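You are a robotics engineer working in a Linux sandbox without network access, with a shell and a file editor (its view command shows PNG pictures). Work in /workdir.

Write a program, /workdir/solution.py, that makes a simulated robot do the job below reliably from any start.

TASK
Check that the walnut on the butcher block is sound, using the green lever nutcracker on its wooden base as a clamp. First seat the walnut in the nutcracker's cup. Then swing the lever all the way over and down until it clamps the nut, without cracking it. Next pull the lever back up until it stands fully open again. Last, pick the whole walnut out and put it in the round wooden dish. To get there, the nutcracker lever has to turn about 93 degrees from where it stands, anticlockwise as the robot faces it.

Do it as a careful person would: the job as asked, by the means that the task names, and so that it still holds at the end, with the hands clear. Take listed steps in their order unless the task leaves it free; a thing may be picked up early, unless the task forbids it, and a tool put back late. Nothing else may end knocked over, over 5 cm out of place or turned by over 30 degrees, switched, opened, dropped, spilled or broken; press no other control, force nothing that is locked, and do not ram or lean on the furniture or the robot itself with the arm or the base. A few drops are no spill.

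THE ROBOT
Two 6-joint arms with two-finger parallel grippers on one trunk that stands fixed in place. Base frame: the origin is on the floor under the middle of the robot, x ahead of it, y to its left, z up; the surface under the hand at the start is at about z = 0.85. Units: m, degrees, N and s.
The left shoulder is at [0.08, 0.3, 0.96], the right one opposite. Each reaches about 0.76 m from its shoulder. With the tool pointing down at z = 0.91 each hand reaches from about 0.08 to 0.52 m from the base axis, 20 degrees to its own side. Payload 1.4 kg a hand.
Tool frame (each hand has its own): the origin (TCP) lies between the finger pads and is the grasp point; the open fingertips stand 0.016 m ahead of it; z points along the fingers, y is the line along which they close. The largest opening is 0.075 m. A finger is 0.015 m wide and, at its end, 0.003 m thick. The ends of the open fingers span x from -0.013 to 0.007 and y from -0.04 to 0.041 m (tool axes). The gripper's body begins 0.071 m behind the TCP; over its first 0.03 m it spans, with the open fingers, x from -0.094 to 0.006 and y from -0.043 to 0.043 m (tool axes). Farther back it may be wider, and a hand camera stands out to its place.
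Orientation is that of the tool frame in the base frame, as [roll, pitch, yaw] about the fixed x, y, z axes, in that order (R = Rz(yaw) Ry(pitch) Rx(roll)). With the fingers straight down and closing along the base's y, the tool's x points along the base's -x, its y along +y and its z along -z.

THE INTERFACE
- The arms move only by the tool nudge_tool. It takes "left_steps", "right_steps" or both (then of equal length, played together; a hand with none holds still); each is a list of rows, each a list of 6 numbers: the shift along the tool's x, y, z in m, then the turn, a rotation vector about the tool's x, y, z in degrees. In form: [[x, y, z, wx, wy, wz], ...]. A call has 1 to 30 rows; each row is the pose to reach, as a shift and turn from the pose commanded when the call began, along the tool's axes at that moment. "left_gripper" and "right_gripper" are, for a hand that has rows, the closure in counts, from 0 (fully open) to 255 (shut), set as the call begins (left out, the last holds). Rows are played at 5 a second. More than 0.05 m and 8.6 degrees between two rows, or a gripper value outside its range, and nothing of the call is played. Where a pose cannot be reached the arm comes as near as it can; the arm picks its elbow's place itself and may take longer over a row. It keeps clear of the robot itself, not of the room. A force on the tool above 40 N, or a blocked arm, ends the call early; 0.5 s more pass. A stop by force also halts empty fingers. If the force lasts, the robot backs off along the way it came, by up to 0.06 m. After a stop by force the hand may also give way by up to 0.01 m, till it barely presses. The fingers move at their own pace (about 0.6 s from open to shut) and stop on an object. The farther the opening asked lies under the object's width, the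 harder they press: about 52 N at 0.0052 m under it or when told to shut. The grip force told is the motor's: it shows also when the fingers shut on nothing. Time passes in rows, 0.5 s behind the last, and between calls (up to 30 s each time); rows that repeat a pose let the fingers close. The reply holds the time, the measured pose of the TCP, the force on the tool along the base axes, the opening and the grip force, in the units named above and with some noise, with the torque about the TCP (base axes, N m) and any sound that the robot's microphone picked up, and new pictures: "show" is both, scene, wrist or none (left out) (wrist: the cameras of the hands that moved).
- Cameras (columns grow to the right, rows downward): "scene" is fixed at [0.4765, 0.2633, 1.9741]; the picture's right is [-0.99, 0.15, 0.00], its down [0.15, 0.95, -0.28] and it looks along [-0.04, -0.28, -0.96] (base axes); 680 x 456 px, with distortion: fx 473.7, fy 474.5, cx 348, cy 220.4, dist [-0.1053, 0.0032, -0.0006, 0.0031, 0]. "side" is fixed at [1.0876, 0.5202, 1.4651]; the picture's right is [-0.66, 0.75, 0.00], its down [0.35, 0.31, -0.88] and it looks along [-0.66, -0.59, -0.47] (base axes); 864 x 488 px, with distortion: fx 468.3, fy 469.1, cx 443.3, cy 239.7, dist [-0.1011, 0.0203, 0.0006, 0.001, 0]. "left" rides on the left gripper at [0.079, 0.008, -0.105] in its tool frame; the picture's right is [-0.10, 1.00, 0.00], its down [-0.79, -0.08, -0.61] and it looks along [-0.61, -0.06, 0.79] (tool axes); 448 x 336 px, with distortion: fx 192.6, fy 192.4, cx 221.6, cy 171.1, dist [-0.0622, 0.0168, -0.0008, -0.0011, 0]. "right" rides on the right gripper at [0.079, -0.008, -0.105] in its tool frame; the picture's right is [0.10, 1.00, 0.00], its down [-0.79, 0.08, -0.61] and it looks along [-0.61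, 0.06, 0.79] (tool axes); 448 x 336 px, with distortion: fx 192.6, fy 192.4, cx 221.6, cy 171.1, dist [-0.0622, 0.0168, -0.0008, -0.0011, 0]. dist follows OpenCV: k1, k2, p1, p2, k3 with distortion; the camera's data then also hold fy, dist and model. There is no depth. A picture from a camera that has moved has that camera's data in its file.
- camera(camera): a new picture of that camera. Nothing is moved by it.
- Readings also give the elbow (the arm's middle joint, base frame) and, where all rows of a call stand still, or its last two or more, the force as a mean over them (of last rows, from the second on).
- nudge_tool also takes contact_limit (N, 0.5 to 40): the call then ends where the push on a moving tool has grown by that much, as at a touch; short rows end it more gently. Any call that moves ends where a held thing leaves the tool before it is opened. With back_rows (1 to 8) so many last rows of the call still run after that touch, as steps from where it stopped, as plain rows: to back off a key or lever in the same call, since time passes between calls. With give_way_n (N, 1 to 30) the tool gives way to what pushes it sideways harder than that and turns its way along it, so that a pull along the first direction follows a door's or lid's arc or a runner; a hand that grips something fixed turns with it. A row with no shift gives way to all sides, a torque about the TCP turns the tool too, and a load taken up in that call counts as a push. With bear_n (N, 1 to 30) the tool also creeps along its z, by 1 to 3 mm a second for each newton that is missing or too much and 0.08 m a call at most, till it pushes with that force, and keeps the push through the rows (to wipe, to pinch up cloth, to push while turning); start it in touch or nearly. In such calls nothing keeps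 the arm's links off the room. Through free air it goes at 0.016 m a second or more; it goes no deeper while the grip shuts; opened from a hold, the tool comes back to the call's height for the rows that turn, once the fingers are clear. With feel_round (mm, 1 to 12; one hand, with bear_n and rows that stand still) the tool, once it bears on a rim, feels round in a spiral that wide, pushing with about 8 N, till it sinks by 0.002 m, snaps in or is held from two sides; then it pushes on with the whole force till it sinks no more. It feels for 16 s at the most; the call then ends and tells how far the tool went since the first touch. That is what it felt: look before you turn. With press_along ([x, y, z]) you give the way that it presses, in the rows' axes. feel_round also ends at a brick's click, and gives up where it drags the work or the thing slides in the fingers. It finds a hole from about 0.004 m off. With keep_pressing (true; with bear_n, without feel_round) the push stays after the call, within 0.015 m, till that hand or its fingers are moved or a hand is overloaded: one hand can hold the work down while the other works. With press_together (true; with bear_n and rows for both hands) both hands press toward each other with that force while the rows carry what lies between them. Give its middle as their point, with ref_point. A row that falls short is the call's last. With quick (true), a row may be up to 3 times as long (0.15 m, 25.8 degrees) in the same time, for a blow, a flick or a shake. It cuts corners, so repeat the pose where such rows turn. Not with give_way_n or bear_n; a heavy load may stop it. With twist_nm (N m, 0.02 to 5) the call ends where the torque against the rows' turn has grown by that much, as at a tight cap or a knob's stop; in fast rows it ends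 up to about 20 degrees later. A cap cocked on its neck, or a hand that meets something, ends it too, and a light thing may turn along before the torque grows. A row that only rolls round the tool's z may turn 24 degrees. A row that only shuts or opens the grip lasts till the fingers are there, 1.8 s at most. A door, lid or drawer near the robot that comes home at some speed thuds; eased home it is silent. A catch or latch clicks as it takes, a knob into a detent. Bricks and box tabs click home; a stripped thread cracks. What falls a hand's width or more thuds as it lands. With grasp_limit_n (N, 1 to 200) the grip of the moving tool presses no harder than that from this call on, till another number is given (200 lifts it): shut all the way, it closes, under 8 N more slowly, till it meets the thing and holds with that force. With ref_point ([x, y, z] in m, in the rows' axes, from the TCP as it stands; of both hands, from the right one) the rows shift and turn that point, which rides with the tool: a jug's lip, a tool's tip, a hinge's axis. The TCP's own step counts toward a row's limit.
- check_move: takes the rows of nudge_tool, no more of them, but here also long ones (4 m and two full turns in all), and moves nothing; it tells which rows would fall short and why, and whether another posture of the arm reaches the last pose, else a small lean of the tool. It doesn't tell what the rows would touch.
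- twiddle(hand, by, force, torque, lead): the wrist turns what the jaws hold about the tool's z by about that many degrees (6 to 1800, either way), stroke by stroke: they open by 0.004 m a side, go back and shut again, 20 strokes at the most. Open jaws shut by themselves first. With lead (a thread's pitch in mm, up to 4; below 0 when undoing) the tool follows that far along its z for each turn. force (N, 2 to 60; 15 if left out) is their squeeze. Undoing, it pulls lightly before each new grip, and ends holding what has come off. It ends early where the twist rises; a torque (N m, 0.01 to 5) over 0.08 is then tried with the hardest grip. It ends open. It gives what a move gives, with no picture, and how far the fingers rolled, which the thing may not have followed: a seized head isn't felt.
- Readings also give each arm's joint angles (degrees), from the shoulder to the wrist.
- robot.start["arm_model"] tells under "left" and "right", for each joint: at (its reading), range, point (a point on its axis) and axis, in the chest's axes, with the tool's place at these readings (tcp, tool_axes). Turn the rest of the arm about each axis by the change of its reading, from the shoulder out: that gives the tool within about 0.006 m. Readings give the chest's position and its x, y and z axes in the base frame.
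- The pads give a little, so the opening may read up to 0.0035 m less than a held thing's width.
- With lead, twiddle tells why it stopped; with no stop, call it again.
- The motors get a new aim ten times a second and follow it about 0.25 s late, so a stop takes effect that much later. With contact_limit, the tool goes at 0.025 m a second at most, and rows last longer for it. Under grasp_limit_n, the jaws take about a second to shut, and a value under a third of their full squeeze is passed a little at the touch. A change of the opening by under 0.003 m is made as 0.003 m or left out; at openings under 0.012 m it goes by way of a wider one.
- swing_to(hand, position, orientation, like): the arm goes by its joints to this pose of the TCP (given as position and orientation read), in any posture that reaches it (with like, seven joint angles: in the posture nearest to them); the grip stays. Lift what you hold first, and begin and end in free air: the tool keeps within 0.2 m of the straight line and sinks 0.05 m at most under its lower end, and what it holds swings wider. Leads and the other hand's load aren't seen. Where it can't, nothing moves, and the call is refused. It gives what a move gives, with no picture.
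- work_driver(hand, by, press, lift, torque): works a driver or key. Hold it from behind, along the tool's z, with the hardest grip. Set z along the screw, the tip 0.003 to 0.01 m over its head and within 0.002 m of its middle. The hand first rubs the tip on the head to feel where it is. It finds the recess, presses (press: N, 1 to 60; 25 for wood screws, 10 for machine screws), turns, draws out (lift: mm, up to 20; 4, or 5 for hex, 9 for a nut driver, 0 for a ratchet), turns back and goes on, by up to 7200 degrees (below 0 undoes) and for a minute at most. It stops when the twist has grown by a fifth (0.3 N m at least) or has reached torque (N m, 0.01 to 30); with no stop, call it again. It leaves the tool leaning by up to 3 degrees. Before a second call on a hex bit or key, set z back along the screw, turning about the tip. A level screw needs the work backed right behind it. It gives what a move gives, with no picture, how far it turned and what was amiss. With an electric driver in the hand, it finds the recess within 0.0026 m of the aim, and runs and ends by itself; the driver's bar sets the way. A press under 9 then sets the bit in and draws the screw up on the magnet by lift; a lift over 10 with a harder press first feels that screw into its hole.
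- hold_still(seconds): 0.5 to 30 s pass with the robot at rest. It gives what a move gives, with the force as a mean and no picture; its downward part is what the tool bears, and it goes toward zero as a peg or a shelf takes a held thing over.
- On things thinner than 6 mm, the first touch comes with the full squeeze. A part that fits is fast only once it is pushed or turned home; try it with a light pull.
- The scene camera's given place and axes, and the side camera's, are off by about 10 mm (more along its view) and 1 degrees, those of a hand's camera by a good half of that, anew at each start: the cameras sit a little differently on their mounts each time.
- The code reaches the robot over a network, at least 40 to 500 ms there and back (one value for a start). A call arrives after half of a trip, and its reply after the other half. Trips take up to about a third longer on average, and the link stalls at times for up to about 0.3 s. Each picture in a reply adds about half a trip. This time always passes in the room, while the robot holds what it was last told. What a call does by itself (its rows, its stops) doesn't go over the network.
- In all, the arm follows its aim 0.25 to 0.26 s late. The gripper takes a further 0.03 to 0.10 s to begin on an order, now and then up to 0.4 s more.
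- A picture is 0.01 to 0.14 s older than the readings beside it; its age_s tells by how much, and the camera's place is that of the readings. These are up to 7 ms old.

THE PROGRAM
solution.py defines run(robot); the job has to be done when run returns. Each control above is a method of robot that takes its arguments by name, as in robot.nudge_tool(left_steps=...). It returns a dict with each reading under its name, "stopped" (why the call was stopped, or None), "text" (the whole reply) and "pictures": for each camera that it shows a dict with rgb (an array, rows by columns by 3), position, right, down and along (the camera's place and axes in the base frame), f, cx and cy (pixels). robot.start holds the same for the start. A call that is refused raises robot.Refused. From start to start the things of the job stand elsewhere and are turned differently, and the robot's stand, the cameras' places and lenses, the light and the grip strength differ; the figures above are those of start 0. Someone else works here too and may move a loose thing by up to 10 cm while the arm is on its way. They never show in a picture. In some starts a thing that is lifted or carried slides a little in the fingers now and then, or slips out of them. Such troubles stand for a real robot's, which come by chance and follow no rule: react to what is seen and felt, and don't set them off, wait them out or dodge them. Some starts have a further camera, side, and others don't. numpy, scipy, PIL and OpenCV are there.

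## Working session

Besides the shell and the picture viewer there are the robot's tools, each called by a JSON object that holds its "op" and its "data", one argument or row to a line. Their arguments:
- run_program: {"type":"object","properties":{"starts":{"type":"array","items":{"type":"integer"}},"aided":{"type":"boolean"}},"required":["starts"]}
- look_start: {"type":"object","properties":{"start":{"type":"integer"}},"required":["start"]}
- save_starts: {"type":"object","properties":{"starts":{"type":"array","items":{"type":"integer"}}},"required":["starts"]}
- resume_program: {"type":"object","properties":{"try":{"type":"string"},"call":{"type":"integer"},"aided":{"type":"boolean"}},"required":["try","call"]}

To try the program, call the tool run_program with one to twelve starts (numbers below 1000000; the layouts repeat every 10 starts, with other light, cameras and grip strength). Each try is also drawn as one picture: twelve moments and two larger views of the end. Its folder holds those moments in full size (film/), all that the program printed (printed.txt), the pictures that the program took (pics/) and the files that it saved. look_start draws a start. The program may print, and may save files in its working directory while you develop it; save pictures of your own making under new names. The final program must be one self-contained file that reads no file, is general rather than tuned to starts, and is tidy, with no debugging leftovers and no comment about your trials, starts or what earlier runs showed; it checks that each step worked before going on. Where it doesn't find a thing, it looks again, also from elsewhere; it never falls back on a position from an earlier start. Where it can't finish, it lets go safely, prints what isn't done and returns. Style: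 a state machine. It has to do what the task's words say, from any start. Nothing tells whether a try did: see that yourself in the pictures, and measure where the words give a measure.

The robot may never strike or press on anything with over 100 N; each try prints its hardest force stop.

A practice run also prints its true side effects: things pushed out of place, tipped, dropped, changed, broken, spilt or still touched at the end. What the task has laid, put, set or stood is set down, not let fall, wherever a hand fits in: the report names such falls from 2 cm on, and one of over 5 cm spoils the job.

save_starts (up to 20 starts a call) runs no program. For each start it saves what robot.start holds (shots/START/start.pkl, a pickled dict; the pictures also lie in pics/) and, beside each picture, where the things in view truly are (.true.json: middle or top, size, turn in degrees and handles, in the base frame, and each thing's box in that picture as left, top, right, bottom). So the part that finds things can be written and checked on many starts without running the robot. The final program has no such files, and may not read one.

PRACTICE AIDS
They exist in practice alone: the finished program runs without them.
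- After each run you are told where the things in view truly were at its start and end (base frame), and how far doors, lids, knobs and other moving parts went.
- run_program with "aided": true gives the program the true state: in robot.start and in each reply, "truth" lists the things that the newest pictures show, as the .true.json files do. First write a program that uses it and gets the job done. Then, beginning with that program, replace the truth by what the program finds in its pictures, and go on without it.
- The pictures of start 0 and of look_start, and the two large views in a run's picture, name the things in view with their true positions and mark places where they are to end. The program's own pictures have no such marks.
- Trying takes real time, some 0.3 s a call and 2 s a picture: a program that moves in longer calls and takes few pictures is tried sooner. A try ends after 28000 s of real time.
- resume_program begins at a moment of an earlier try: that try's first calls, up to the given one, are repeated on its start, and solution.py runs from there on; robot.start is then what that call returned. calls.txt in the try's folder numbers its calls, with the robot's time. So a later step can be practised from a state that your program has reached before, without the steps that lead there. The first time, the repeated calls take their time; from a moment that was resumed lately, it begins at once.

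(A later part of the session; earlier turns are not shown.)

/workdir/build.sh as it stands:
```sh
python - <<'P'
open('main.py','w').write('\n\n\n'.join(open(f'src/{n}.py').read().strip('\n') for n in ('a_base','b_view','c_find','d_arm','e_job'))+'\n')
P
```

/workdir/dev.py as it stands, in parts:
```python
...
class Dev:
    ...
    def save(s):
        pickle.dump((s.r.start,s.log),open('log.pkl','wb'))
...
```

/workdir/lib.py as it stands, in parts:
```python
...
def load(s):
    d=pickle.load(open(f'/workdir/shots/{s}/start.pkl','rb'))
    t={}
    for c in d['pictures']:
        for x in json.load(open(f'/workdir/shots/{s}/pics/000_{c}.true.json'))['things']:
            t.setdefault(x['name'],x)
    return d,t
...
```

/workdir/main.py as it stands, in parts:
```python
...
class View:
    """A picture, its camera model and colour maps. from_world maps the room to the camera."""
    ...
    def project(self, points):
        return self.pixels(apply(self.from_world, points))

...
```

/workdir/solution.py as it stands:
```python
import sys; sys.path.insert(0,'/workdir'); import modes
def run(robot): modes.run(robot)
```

{"op": "run_program", "data": {
  "starts": [21,27,38,39],
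  "aided": true
}}

```text
start 21: the program ran to its end; ended at 214 s after 118 calls; force stops 0; side effects: none; picture: runs/020_start21/film.png
truly, at the start (base frame, m): walnut middle [0.526, 0.168, 0.865], turned -16.0 degrees; nutcracker cup top [0.54, -0.13, 0.871], turned 90.0 degrees; nutcracker lever middle [0.54, -0.193, 1.043], turned to 95.0 degrees (shut -9.0, open 95.0); nut dish middle [0.622, -0.347, 0.866], turned 114.0 degrees; lever nutcracker middle [0.54, -0.05, 0.883], turned 90.0 degrees; butter churn middle [0.82, 0.22, 0.938], turned -90.0 degrees; tin cup middle [0.797, -0.47, 0.892], turned -180.0 degrees; churn crank middle [0.82, 0.197, 0.971], turned to -0.0 degrees (shut 0.0, open 360.0)
truly, at the end (base frame, m): walnut middle [0.625, -0.32, 0.869], turned -29.0 degrees; nutcracker cup top [0.54, -0.128, 0.871], turned 90.0 degrees; nutcracker lever middle [0.54, -0.191, 1.043], turned to 95.0 degrees (shut -9.0, open 95.0); nut dish middle [0.622, -0.347, 0.866], turned 114.0 degrees; flour crock middle [0.49, -0.797, 0.995], turned 180.0 degrees
truly, parts that move: nutcracker lever turns from -9 (shut) to 95 (open) degrees: 95 at the start, 1.6 to 95 on the way, 95 at the end; churn crank turns from 0 (shut) to 360 (open) degrees: -0 at the start, -0 to -0 on the way, -0 at the end; coffee mill crank turns from 0 (shut) to 360 (open) degrees: 0 at the start, 0 to 0 on the way, 0 at the end
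mode nut:1
pick: the walnut has moved
Done: the walnut was clamped, the lever stands open and the walnut lies in the dish.

start 27: the program ran to its end; ended at 257 s after 154 calls; force stops 0; side effects: none; picture: runs/020_start27/film.png
truly, at the start (base frame, m): walnut middle [0.395, 0.267, 0.865], turned 8.0 degrees; nutcracker cup top [0.54, -0.03, 0.871], turned 90.0 degrees; nutcracker lever middle [0.54, -0.093, 1.043], turned to 95.0 degrees (shut -9.0, open 95.0); nut dish middle [0.474, -0.263, 0.866], turned 130.0 degrees; lever nutcracker middle [0.54, 0.05, 0.883], turned 90.0 degrees; flour crock middle [0.49, -0.697, 0.995], turned 180.0 degrees
truly, at the end (base frame, m): walnut middle [0.474, -0.268, 0.87], turned -36.0 degrees; nutcracker cup top [0.54, -0.028, 0.871], turned 90.0 degrees; nutcracker lever middle [0.54, -0.091, 1.043], turned to 95.0 degrees (shut -9.0, open 95.0); nut dish middle [0.474, -0.263, 0.866], turned 130.0 degrees; flour crock middle [0.49, -0.697, 0.995], turned 180.0 degrees; crock lid middle [0.49, -0.697, 1.174], turned 180.0 degrees
truly, parts that move: nutcracker lever turns from -9 (shut) to 95 (open) degrees: 95 at the start, 1.6 to 95 on the way, 95 at the end; churn crank turns from 0 (shut) to 360 (open) degrees: -0 at the start, -0 to -0 on the way, -0 at the end; coffee mill crank turns from 0 (shut) to 360 (open) degrees: 0 at the start, 0 to 0 on the way, 0 at the end
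mode nutsmall:2
pick: the walnut has moved
Done: the walnut was clamped, the lever stands open and the walnut lies in the dish.

start 38: the program ran to its end; ended at 272 s after 147 calls; force stops 0; side effects: none; picture: runs/020_start38/film.png
truly, at the start (base frame, m): walnut middle [0.59, 0.255, 0.865], turned 129.0 degrees; nutcracker cup top [0.54, -0.03, 0.871], turned 90.0 degrees; nutcracker lever middle [0.54, -0.093, 1.043], turned to 95.0 degrees (shut -9.0, open 95.0); nut dish middle [0.58, -0.304, 0.866], turned -75.0 degrees; lever nutcracker middle [0.54, 0.05, 0.883], turned 90.0 degrees; flour crock middle [0.49, -0.697, 0.995], turned 180.0 degrees; butter churn middle [0.82, 0.32, 0.938], turned -90.0 degrees; churn crank middle [0.82, 0.297, 0.971], turned to -0.0 degrees (shut 0.0, open 360.0)
truly, at the end (base frame, m): walnut middle [0.544, -0.303, 0.869], turned 86.0 degrees; nutcracker cup top [0.54, -0.031, 0.871], turned 90.0 degrees; nutcracker lever middle [0.54, -0.094, 1.043], turned to 95.0 degrees (shut -9.0, open 95.0); nut dish middle [0.58, -0.304, 0.866], turned -75.0 degrees; flour crock middle [0.49, -0.697, 0.995], turned 180.0 degrees; crock lid middle [0.49, -0.697, 1.174], turned 180.0 degrees
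truly, parts that move: nutcracker lever turns from -9 (shut) to 95 (open) degrees: 95 at the start, 1.6 to 95 on the way, 95 at the end; churn crank turns from 0 (shut) to 360 (open) degrees: -0 at the start, -0 to -0 on the way, -0 at the end; coffee mill crank turns from 0 (shut) to 360 (open) degrees: 0 at the start, 0 to 0 on the way, 0 at the end
mode nut:2
pick: the walnut has moved
Done: the walnut was clamped, the lever stands open and the walnut lies in the dish.

start 39: the program ran to its end; ended at 277 s after 151 calls; force stops 0; side effects: none; picture: runs/020_start39/film.png
truly, at the start (base frame, m): walnut middle [0.568, 0.274, 0.865], turned 177.0 degrees; nutcracker cup top [0.54, -0.03, 0.871], turned 90.0 degrees; nutcracker lever middle [0.54, -0.093, 1.043], turned to 95.0 degrees (shut -9.0, open 95.0); nut dish middle [0.477, -0.249, 0.866], turned 26.0 degrees; lever nutcracker middle [0.54, 0.05, 0.883], turned 90.0 degrees; butter churn middle [0.82, 0.32, 0.938], turned -90.0 degrees; churn crank middle [0.82, 0.297, 0.971], turned to -0.0 degrees (shut 0.0, open 360.0); flour crock middle [0.49, -0.697, 0.995], turned 180.0 degrees
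truly, at the end (base frame, m): walnut middle [0.471, -0.257, 0.87], turned 104.0 degrees; nutcracker cup top [0.54, -0.029, 0.871], turned 90.0 degrees; nutcracker lever middle [0.54, -0.092, 1.043], turned to 95.0 degrees (shut -9.0, open 95.0); nut dish middle [0.477, -0.249, 0.866], turned 26.0 degrees; flour crock middle [0.49, -0.697, 0.995], turned 180.0 degrees; crock lid middle [0.49, -0.697, 1.174], turned 180.0 degrees
truly, parts that move: nutcracker lever turns from -9 (shut) to 95 (open) degrees: 95 at the start, 1.6 to 95 on the way, 95 at the end; churn crank turns from 0 (shut) to 360 (open) degrees: -0 at the start, -0 to -0 on the way, -0 at the end; coffee mill crank turns from 0 (shut) to 360 (open) degrees: 0 at the start, 0 to 0 on the way, 0 at the end
mode decoy:1
pick: the walnut has moved
Done: the walnut was clamped, the lever stands open and the walnut lies in the dish.
```

```bash
cd /workdir && : > modes.txt; sh build.sh; rm -rf src_v4; cp -r src src_v4; cp main.py solution.py; awk 'length>120' solution.py; grep -n -E "open\(|pickle|truth|^import|^from|print\(" solution.py; grep -n "#" solution.py | cut -c1-130
```

```text
7:import itertools
9:import cv2
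10:import numpy as np
11:from scipy.spatial.transform import Rotation
953:                print(f"{state.__name__}: {trouble}")
1043:        print("Done: the walnut was clamped, the lever stands open and the walnut lies in the dish.")
1240:    def reopen(self):
1290:                print(f"{step.__name__}: {trouble}")
1296:        print("Not done: " + ("; ".join(step for step, done in steps.items() if not done) or "the last check") + ".")
13:# Sizes in m, angles in degrees. The nutcracker's frame has its origin on the table under the
14:# cup's middle and its x along the board, away from the hinge.
32:# ---------------------------------------------------------------- geometry
108:# ---------------------------------------------------------------- shapes, as convex parts
192:# ---------------------------------------------------------------- pictures and outline fitting
379:# ---------------------------------------------------------------- finding things
540:# ---------------------------------------------------------------- the room and the arms
699:    # -- moving
761:    # -- planning
840:    # -- seeing
922:# ---------------------------------------------------------------- the job
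924:# Where the walnut's middle sits in the tool's frame: for a steep grip, for a slanting one that
925:# takes it to the cup, and for one with the fingertips just over the cup's rim.
961:    # -- looking round and deciding
1045:    # -- moving the walnut
1160:    # -- working the lever
1254:    # -- setbacks
```

{"op": "run_program", "data": {
  "starts": [7310,18421,29532,30643,41754,52865,63976,74087,85198,96209]
}}

```text
start 7310: the program ran to its end; ended at 238 s after 133 calls; force stops 0; side effects: none; picture: runs/021_start7310/film.png
truly, at the start (base frame, m): walnut middle [0.589, 0.304, 0.865], turned 76.0 degrees; nutcracker cup top [0.54, -0.03, 0.871], turned 90.0 degrees; nutcracker lever middle [0.54, -0.093, 1.043], turned to 95.0 degrees (shut -9.0, open 95.0); nut dish middle [0.55, -0.328, 0.866], turned 160.0 degrees; lever nutcracker middle [0.54, 0.05, 0.883], turned 90.0 degrees; flour crock middle [0.49, -0.697, 0.995], turned 180.0 degrees; butter churn middle [0.82, 0.32, 0.938], turned -90.0 degrees; churn crank middle [0.82, 0.297, 0.971], turned to -0.0 degrees (shut 0.0, open 360.0)
truly, at the end (base frame, m): walnut middle [0.543, -0.322, 0.869], turned 8.0 degrees; nutcracker cup top [0.54, -0.03, 0.871], turned 90.0 degrees; nutcracker lever middle [0.54, -0.093, 1.043], turned to 95.0 degrees (shut -9.0, open 95.0); nut dish middle [0.55, -0.328, 0.866], turned 160.0 degrees; flour crock middle [0.49, -0.697, 0.995], turned 180.0 degrees; crock lid middle [0.49, -0.697, 1.174], turned 180.0 degrees
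truly, parts that move: nutcracker lever turns from -9 (shut) to 95 (open) degrees: 95 at the start, 2 to 95 on the way, 95 at the end; churn crank turns from 0 (shut) to 360 (open) degrees: -0 at the start, -0 to -0 on the way, -0 at the end; coffee mill crank turns from 0 (shut) to 360 (open) degrees: 0 at the start, 0 to 0 on the way, 0 at the end
Done: the walnut was clamped, the lever stands open and the walnut lies in the dish.

start 18421: the program ran to its end; ended at 190 s after 106 calls; force stops 0; side effects: none; picture: runs/021_start18421/film.png
truly, at the start (base frame, m): walnut middle [0.526, 0.168, 0.865], turned -16.0 degrees; nutcracker cup top [0.54, -0.13, 0.871], turned 90.0 degrees; nutcracker lever middle [0.54, -0.193, 1.043], turned to 95.0 degrees (shut -9.0, open 95.0); nut dish middle [0.622, -0.347, 0.866], turned 114.0 degrees; lever nutcracker middle [0.54, -0.05, 0.883], turned 90.0 degrees; butter churn middle [0.82, 0.22, 0.938], turned -90.0 degrees; tin cup middle [0.797, -0.47, 0.892], turned -180.0 degrees; churn crank middle [0.82, 0.197, 0.971], turned to -0.0 degrees (shut 0.0, open 360.0)
truly, at the end (base frame, m): walnut middle [0.601, -0.367, 0.869], turned -38.0 degrees; nutcracker cup top [0.542, -0.128, 0.871], turned 89.0 degrees; nutcracker lever middle [0.54, -0.191, 1.043], turned to 95.0 degrees (shut -9.0, open 95.0); nut dish middle [0.622, -0.347, 0.866], turned 114.0 degrees; lever nutcracker middle [0.544, -0.048, 0.883], turned 89.0 degrees
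truly, parts that move: nutcracker lever turns from -9 (shut) to 95 (open) degrees: 95 at the start, 1.6 to 95 on the way, 95 at the end; churn crank turns from 0 (shut) to 360 (open) degrees: -0 at the start, -0 to -0 on the way, -0 at the end; coffee mill crank turns from 0 (shut) to 360 (open) degrees: 0 at the start, 0 to 0 on the way, 0 at the end
Done: the walnut was clamped, the lever stands open and the walnut lies in the dish.

start 29532: the program ran to its end; ended at 208 s after 138 calls; force stops 0; side effects: none; picture: runs/021_start29532/film.png
truly, at the start (base frame, m): walnut middle [0.403, 0.256, 0.865], turned -103.0 degrees; nutcracker cup top [0.54, -0.03, 0.871], turned 90.0 degrees; nutcracker lever middle [0.54, -0.093, 1.043], turned to 95.0 degrees (shut -9.0, open 95.0); nut dish middle [0.488, -0.32, 0.866], turned 155.0 degrees; lever nutcracker middle [0.54, 0.05, 0.883], turned 90.0 degrees; flour crock middle [0.49, -0.697, 0.995], turned 180.0 degrees
truly, at the end (base frame, m): walnut middle [0.484, -0.335, 0.87], turned 176.0 degrees; nutcracker cup top [0.541, -0.03, 0.871], turned 90.0 degrees; nutcracker lever middle [0.541, -0.092, 1.043], turned to 95.0 degrees (shut -9.0, open 95.0); nut dish middle [0.488, -0.32, 0.866], turned 155.0 degrees; flour crock middle [0.49, -0.697, 0.995], turned 180.0 degrees; crock lid middle [0.49, -0.697, 1.174], turned 180.0 degrees
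truly, parts that move: nutcracker lever turns from -9 (shut) to 95 (open) degrees: 95 at the start, 1.8 to 95 on the way, 95 at the end; churn crank turns from 0 (shut) to 360 (open) degrees: -0 at the start, -0 to -0 on the way, -0 at the end; coffee mill crank turns from 0 (shut) to 360 (open) degrees: 0 at the start, 0 to 0 on the way, 0 at the end
Done: the walnut was clamped, the lever stands open and the walnut lies in the dish.

start 30643: the program ran to its end; ended at 250 s after 142 calls; force stops 0; side effects: none; picture: runs/021_start30643/film.png
truly, at the start (base frame, m): walnut middle [0.51, 0.278, 0.865], turned 48.0 degrees; nutcracker cup top [0.54, -0.08, 0.871], turned 90.0 degrees; nutcracker lever middle [0.54, -0.143, 1.043], turned to 95.0 degrees (shut -9.0, open 95.0); nut dish middle [0.585, -0.313, 0.866], turned 39.0 degrees; lever nutcracker middle [0.54, 0.0, 0.883], turned 90.0 degrees; tin cup middle [0.797, -0.42, 0.892], turned -180.0 degrees
truly, at the end (base frame, m): walnut middle [0.581, -0.313, 0.869], turned -9.0 degrees; nutcracker cup top [0.54, -0.08, 0.871], turned 90.0 degrees; nutcracker lever middle [0.54, -0.143, 1.043], turned to 95.0 degrees (shut -9.0, open 95.0); nut dish middle [0.585, -0.313, 0.866], turned 39.0 degrees; flour crock middle [0.49, -0.747, 0.995], turned 180.0 degrees; crock lid middle [0.49, -0.747, 1.174], turned 180.0 degrees
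truly, parts that move: nutcracker lever turns from -9 (shut) to 95 (open) degrees: 95 at the start, 1.6 to 95 on the way, 95 at the end; churn crank turns from 0 (shut) to 360 (open) degrees: -0 at the start, -0 to -0 on the way, -0 at the end; coffee mill crank turns from 0 (shut) to 360 (open) degrees: 0 at the start, 0 to 0 on the way, 0 at the end
Done: the walnut was clamped, the lever stands open and the walnut lies in the dish.

start 41754: the program ran to its end; ended at 222 s after 141 calls; force stops 0; side effects: none; picture: runs/021_start41754/film.png
truly, at the start (base frame, m): walnut middle [0.403, 0.234, 0.865], turned 33.0 degrees; nutcracker cup top [0.54, -0.03, 0.871], turned 90.0 degrees; nutcracker lever middle [0.54, -0.093, 1.043], turned to 95.0 degrees (shut -9.0, open 95.0); nut dish middle [0.619, -0.215, 0.866], turned 176.0 degrees; lever nutcracker middle [0.54, 0.05, 0.883], turned 90.0 degrees; tin cup middle [0.797, -0.37, 0.892], turned -180.0 degrees; flour crock middle [0.49, -0.697, 0.995], turned 180.0 degrees; butter churn middle [0.82, 0.32, 0.938], turned -90.0 degrees; churn crank middle [0.82, 0.297, 0.971], turned to -0.0 degrees (shut 0.0, open 360.0)
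truly, at the end (base frame, m): walnut middle [0.615, -0.217, 0.87], turned 6.0 degrees; nutcracker cup top [0.54, -0.032, 0.871], turned 92.0 degrees; nutcracker lever middle [0.541, -0.094, 1.043], turned to 95.0 degrees (shut -9.0, open 95.0); nut dish middle [0.619, -0.215, 0.866], turned 176.0 degrees; flour crock middle [0.49, -0.697, 0.995], turned 180.0 degrees; crock lid middle [0.49, -0.697, 1.174], turned 180.0 degrees
truly, parts that move: nutcracker lever turns from -9 (shut) to 95 (open) degrees: 95 at the start, 1.8 to 95 on the way, 95 at the end; churn crank turns from 0 (shut) to 360 (open) degrees: -0 at the start, -0 to -0 on the way, -0 at the end; coffee mill crank turns from 0 (shut) to 360 (open) degrees: 0 at the start, 0 to 0 on the way, 0 at the end
Done: the walnut was clamped, the lever stands open and the walnut lies in the dish.

start 52865: the program ran to its end; ended at 230 s after 140 calls; force stops 0; side effects: none; picture: runs/021_start52865/film.png
truly, at the start (base frame, m): walnut middle [0.394, 0.204, 0.865], turned -13.0 degrees; nutcracker cup top [0.54, -0.08, 0.871], turned 90.0 degrees; nutcracker lever middle [0.54, -0.143, 1.043], turned to 95.0 degrees (shut -9.0, open 95.0); nut dish middle [0.533, -0.305, 0.866], turned 48.0 degrees; lever nutcracker middle [0.54, 0.0, 0.883], turned 90.0 degrees; tin cup middle [0.797, -0.42, 0.892], turned -180.0 degrees; butter churn middle [0.82, 0.27, 0.938], turned -90.0 degrees; churn crank middle [0.82, 0.247, 0.971], turned to -0.0 degrees (shut 0.0, open 360.0)
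truly, at the end (base frame, m): walnut middle [0.534, -0.309, 0.87], turned -57.0 degrees; nutcracker cup top [0.539, -0.08, 0.871], turned 91.0 degrees; nutcracker lever middle [0.54, -0.143, 1.043], turned to 95.0 degrees (shut -9.0, open 95.0); nut dish middle [0.533, -0.305, 0.866], turned 48.0 degrees; flour crock middle [0.49, -0.747, 0.995], turned 180.0 degrees; crock lid middle [0.49, -0.747, 1.174], turned 180.0 degrees
truly, parts that move: nutcracker lever turns from -9 (shut) to 95 (open) degrees: 95 at the start, 1.8 to 95 on the way, 95 at the end; churn crank turns from 0 (shut) to 360 (open) degrees: -0 at the start, -0 to -0 on the way, -0 at the end; coffee mill crank turns from 0 (shut) to 360 (open) degrees: 0 at the start, 0 to 0 on the way, 0 at the end
Done: the walnut was clamped, the lever stands open and the walnut lies in the dish.

start 63976: the program ran to its end; ended at 213 s after 142 calls; force stops 0; side effects: none; picture: runs/021_start63976/film.png
truly, at the start (base frame, m): walnut middle [0.455, 0.208, 0.865], turned 104.0 degrees; nutcracker cup top [0.54, -0.03, 0.871], turned 90.0 degrees; nutcracker lever middle [0.54, -0.093, 1.043], turned to 95.0 degrees (shut -9.0, open 95.0); nut dish middle [0.551, -0.242, 0.866], turned 138.0 degrees; lever nutcracker middle [0.54, 0.05, 0.883], turned 90.0 degrees; tin cup middle [0.797, -0.37, 0.892], turned -180.0 degrees; flour crock middle [0.49, -0.697, 0.995], turned 180.0 degrees; butter churn middle [0.82, 0.32, 0.938], turned -90.0 degrees; churn crank middle [0.82, 0.297, 0.971], turned to -0.0 degrees (shut 0.0, open 360.0)
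truly, at the end (base frame, m): walnut middle [0.546, -0.243, 0.87], turned 63.0 degrees; nutcracker cup top [0.539, -0.03, 0.871], turned 90.0 degrees; nutcracker lever middle [0.54, -0.093, 1.043], turned to 95.0 degrees (shut -9.0, open 95.0); nut dish middle [0.551, -0.242, 0.866], turned 138.0 degrees; flour crock middle [0.49, -0.697, 0.995], turned 180.0 degrees; crock lid middle [0.49, -0.697, 1.174], turned 180.0 degrees
truly, parts that move: nutcracker lever turns from -9 (shut) to 95 (open) degrees: 95 at the start, 1.7 to 95 on the way, 95 at the end; churn crank turns from 0 (shut) to 360 (open) degrees: -0 at the start, -0 to -0 on the way, -0 at the end; coffee mill crank turns from 0 (shut) to 360 (open) degrees: 0 at the start, 0 to 0 on the way, 0 at the end
Done: the walnut was clamped, the lever stands open and the walnut lies in the dish.

start 74087: the program ran to its end; ended at 232 s after 146 calls; force stops 0; side effects: none; picture: runs/021_start74087/film.png
truly, at the start (base frame, m): walnut middle [0.395, 0.267, 0.865], turned 8.0 degrees; nutcracker cup top [0.54, -0.03, 0.871], turned 90.0 degrees; nutcracker lever middle [0.54, -0.093, 1.043], turned to 95.0 degrees (shut -9.0, open 95.0); nut dish middle [0.474, -0.263, 0.866], turned 130.0 degrees; lever nutcracker middle [0.54, 0.05, 0.883], turned 90.0 degrees; flour crock middle [0.49, -0.697, 0.995], turned 180.0 degrees
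truly, at the end (base frame, m): walnut middle [0.488, -0.256, 0.869], turned -48.0 degrees; nutcracker cup top [0.54, -0.029, 0.871], turned 90.0 degrees; nutcracker lever middle [0.54, -0.092, 1.043], turned to 95.0 degrees (shut -9.0, open 95.0); nut dish middle [0.474, -0.263, 0.866], turned 130.0 degrees; flour crock middle [0.49, -0.697, 0.995], turned 180.0 degrees; crock lid middle [0.49, -0.697, 1.174], turned 180.0 degrees
truly, parts that move: nutcracker lever turns from -9 (shut) to 95 (open) degrees: 95 at the start, 1.6 to 95 on the way, 95 at the end; churn crank turns from 0 (shut) to 360 (open) degrees: -0 at the start, -0 to -0 on the way, -0 at the end; coffee mill crank turns from 0 (shut) to 360 (open) degrees: 0 at the start, 0 to 0 on the way, 0 at the end
Done: the walnut was clamped, the lever stands open and the walnut lies in the dish.

start 85198: the program ran to its end; ended at 222 s after 137 calls; force stops 0; side effects: none; picture: runs/021_start85198/film.png
truly, at the start (base frame, m): walnut middle [0.59, 0.255, 0.865], turned 129.0 degrees; nutcracker cup top [0.54, -0.03, 0.871], turned 90.0 degrees; nutcracker lever middle [0.54, -0.093, 1.043], turned to 95.0 degrees (shut -9.0, open 95.0); nut dish middle [0.58, -0.304, 0.866], turned -75.0 degrees; lever nutcracker middle [0.54, 0.05, 0.883], turned 90.0 degrees; flour crock middle [0.49, -0.697, 0.995], turned 180.0 degrees; butter churn middle [0.82, 0.32, 0.938], turned -90.0 degrees; churn crank middle [0.82, 0.297, 0.971], turned to -0.0 degrees (shut 0.0, open 360.0)
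truly, at the end (base frame, m): walnut middle [0.574, -0.305, 0.87], turned 97.0 degrees; nutcracker cup top [0.539, -0.031, 0.871], turned 90.0 degrees; nutcracker lever middle [0.54, -0.094, 1.043], turned to 95.0 degrees (shut -9.0, open 95.0); nut dish middle [0.58, -0.304, 0.866], turned -75.0 degrees; flour crock middle [0.49, -0.697, 0.995], turned 180.0 degrees; crock lid middle [0.49, -0.697, 1.174], turned 180.0 degrees; lever nutcracker middle [0.539, 0.049, 0.883], turned 90.0 degrees
truly, parts that move: nutcracker lever turns from -9 (shut) to 95 (open) degrees: 95 at the start, 1.8 to 95 on the way, 95 at the end; churn crank turns from 0 (shut) to 360 (open) degrees: -0 at the start, -0 to -0 on the way, -0 at the end; coffee mill crank turns from 0 (shut) to 360 (open) degrees: 0 at the start, 0 to 0 on the way, 0 at the end
Done: the walnut was clamped, the lever stands open and the walnut lies in the dish.

start 96209: the program ran to its end; ended at 214 s after 134 calls; force stops 0; side effects: none; picture: runs/021_start96209/film.png
truly, at the start (base frame, m): walnut middle [0.568, 0.274, 0.865], turned 177.0 degrees; nutcracker cup top [0.54, -0.03, 0.871], turned 90.0 degrees; nutcracker lever middle [0.54, -0.093, 1.043], turned to 95.0 degrees (shut -9.0, open 95.0); nut dish middle [0.477, -0.249, 0.866], turned 26.0 degrees; lever nutcracker middle [0.54, 0.05, 0.883], turned 90.0 degrees; butter churn middle [0.82, 0.32, 0.938], turned -90.0 degrees; churn crank middle [0.82, 0.297, 0.971], turned to -0.0 degrees (shut 0.0, open 360.0); flour crock middle [0.49, -0.697, 0.995], turned 180.0 degrees
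truly, at the end (base frame, m): walnut middle [0.459, -0.258, 0.869], turned 103.0 degrees; nutcracker cup top [0.541, -0.029, 0.871], turned 89.0 degrees; nutcracker lever middle [0.54, -0.092, 1.043], turned to 95.0 degrees (shut -9.0, open 95.0); nut dish middle [0.477, -0.249, 0.866], turned 26.0 degrees; flour crock middle [0.49, -0.697, 0.995], turned 180.0 degrees; crock lid middle [0.49, -0.697, 1.174], turned 180.0 degrees
truly, parts that move: nutcracker lever turns from -9 (shut) to 95 (open) degrees: 95 at the start, 1.7 to 95 on the way, 95 at the end; churn crank turns from 0 (shut) to 360 (open) degrees: -0 at the start, -0 to -0 on the way, -0 at the end; coffee mill crank turns from 0 (shut) to 360 (open) degrees: 0 at the start, 0 to 0 on the way, 0 at the end
Done: the walnut was clamped, the lever stands open and the walnut lies in the dish.
```

```bash
cd /workdir && cmp solution.py runs/021_start96209/solution.py && echo same_file; cat runs/021_*/printed.txt | sort | uniq -c; python - <<'E'
from PIL import Image
import glob,json,numpy as np,main as m
S=[7310,18421,29532,30643,41754,52865,63976,74087,85198,96209]
W=Image.new('RGB',(5*320,4*215))
for i,s in enumerate(S):
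    P=sorted(glob.glob(f'runs/021_start{s}/pics/*scene.png'))
    for k,p in enumerate((P[2],P[-1])):
        im=Image.open(p).convert('RGB')
        try:
            j=json.load(open(sorted(glob.glob(f'runs/021_start{s}/pics/*scene.json'))[0]));j['rgb']=np.asarray(im)
            x,y=m.View(j).project(np.array([.54,-.15,.87]));im=im.crop((int(x)-170,int(y)-114,int(x)+170,int(y)+114))
        except Exception as e:
            if i+k==0: print('whole pictures:',repr(e))
        W.paste(im.resize((320,215),Image.LANCZOS),((i%5)*320,(i//5)*430+k*215))
W.save('v/ends_final.png')
E
```

```text
same_file
     10 Done: the walnut was clamped, the lever stands open and the walnut lies in the dish.
```

View /workdir/v/ends_final.png

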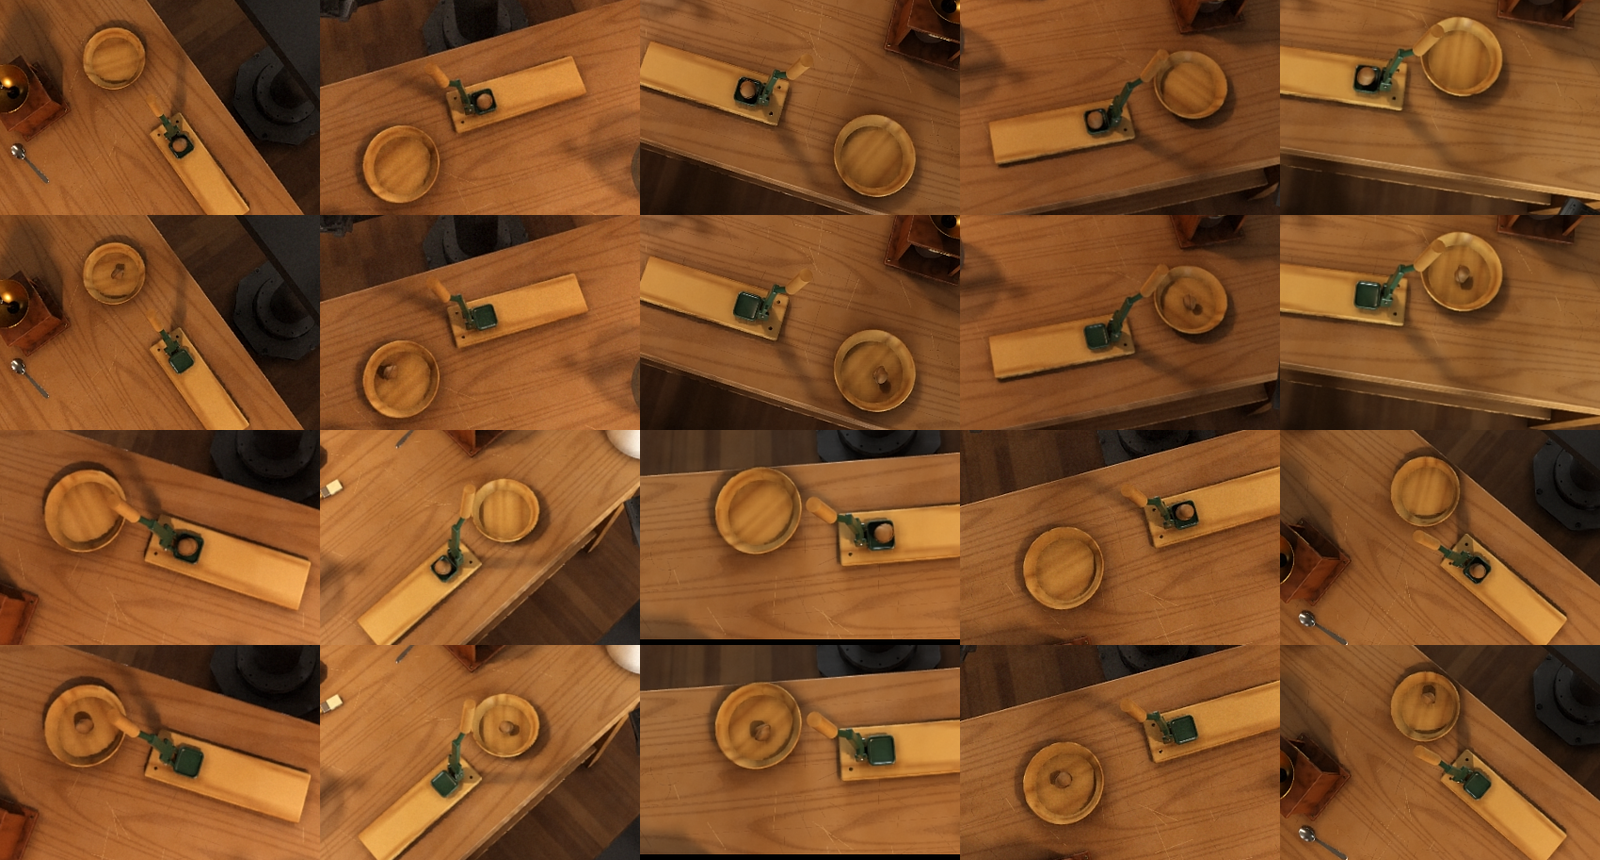

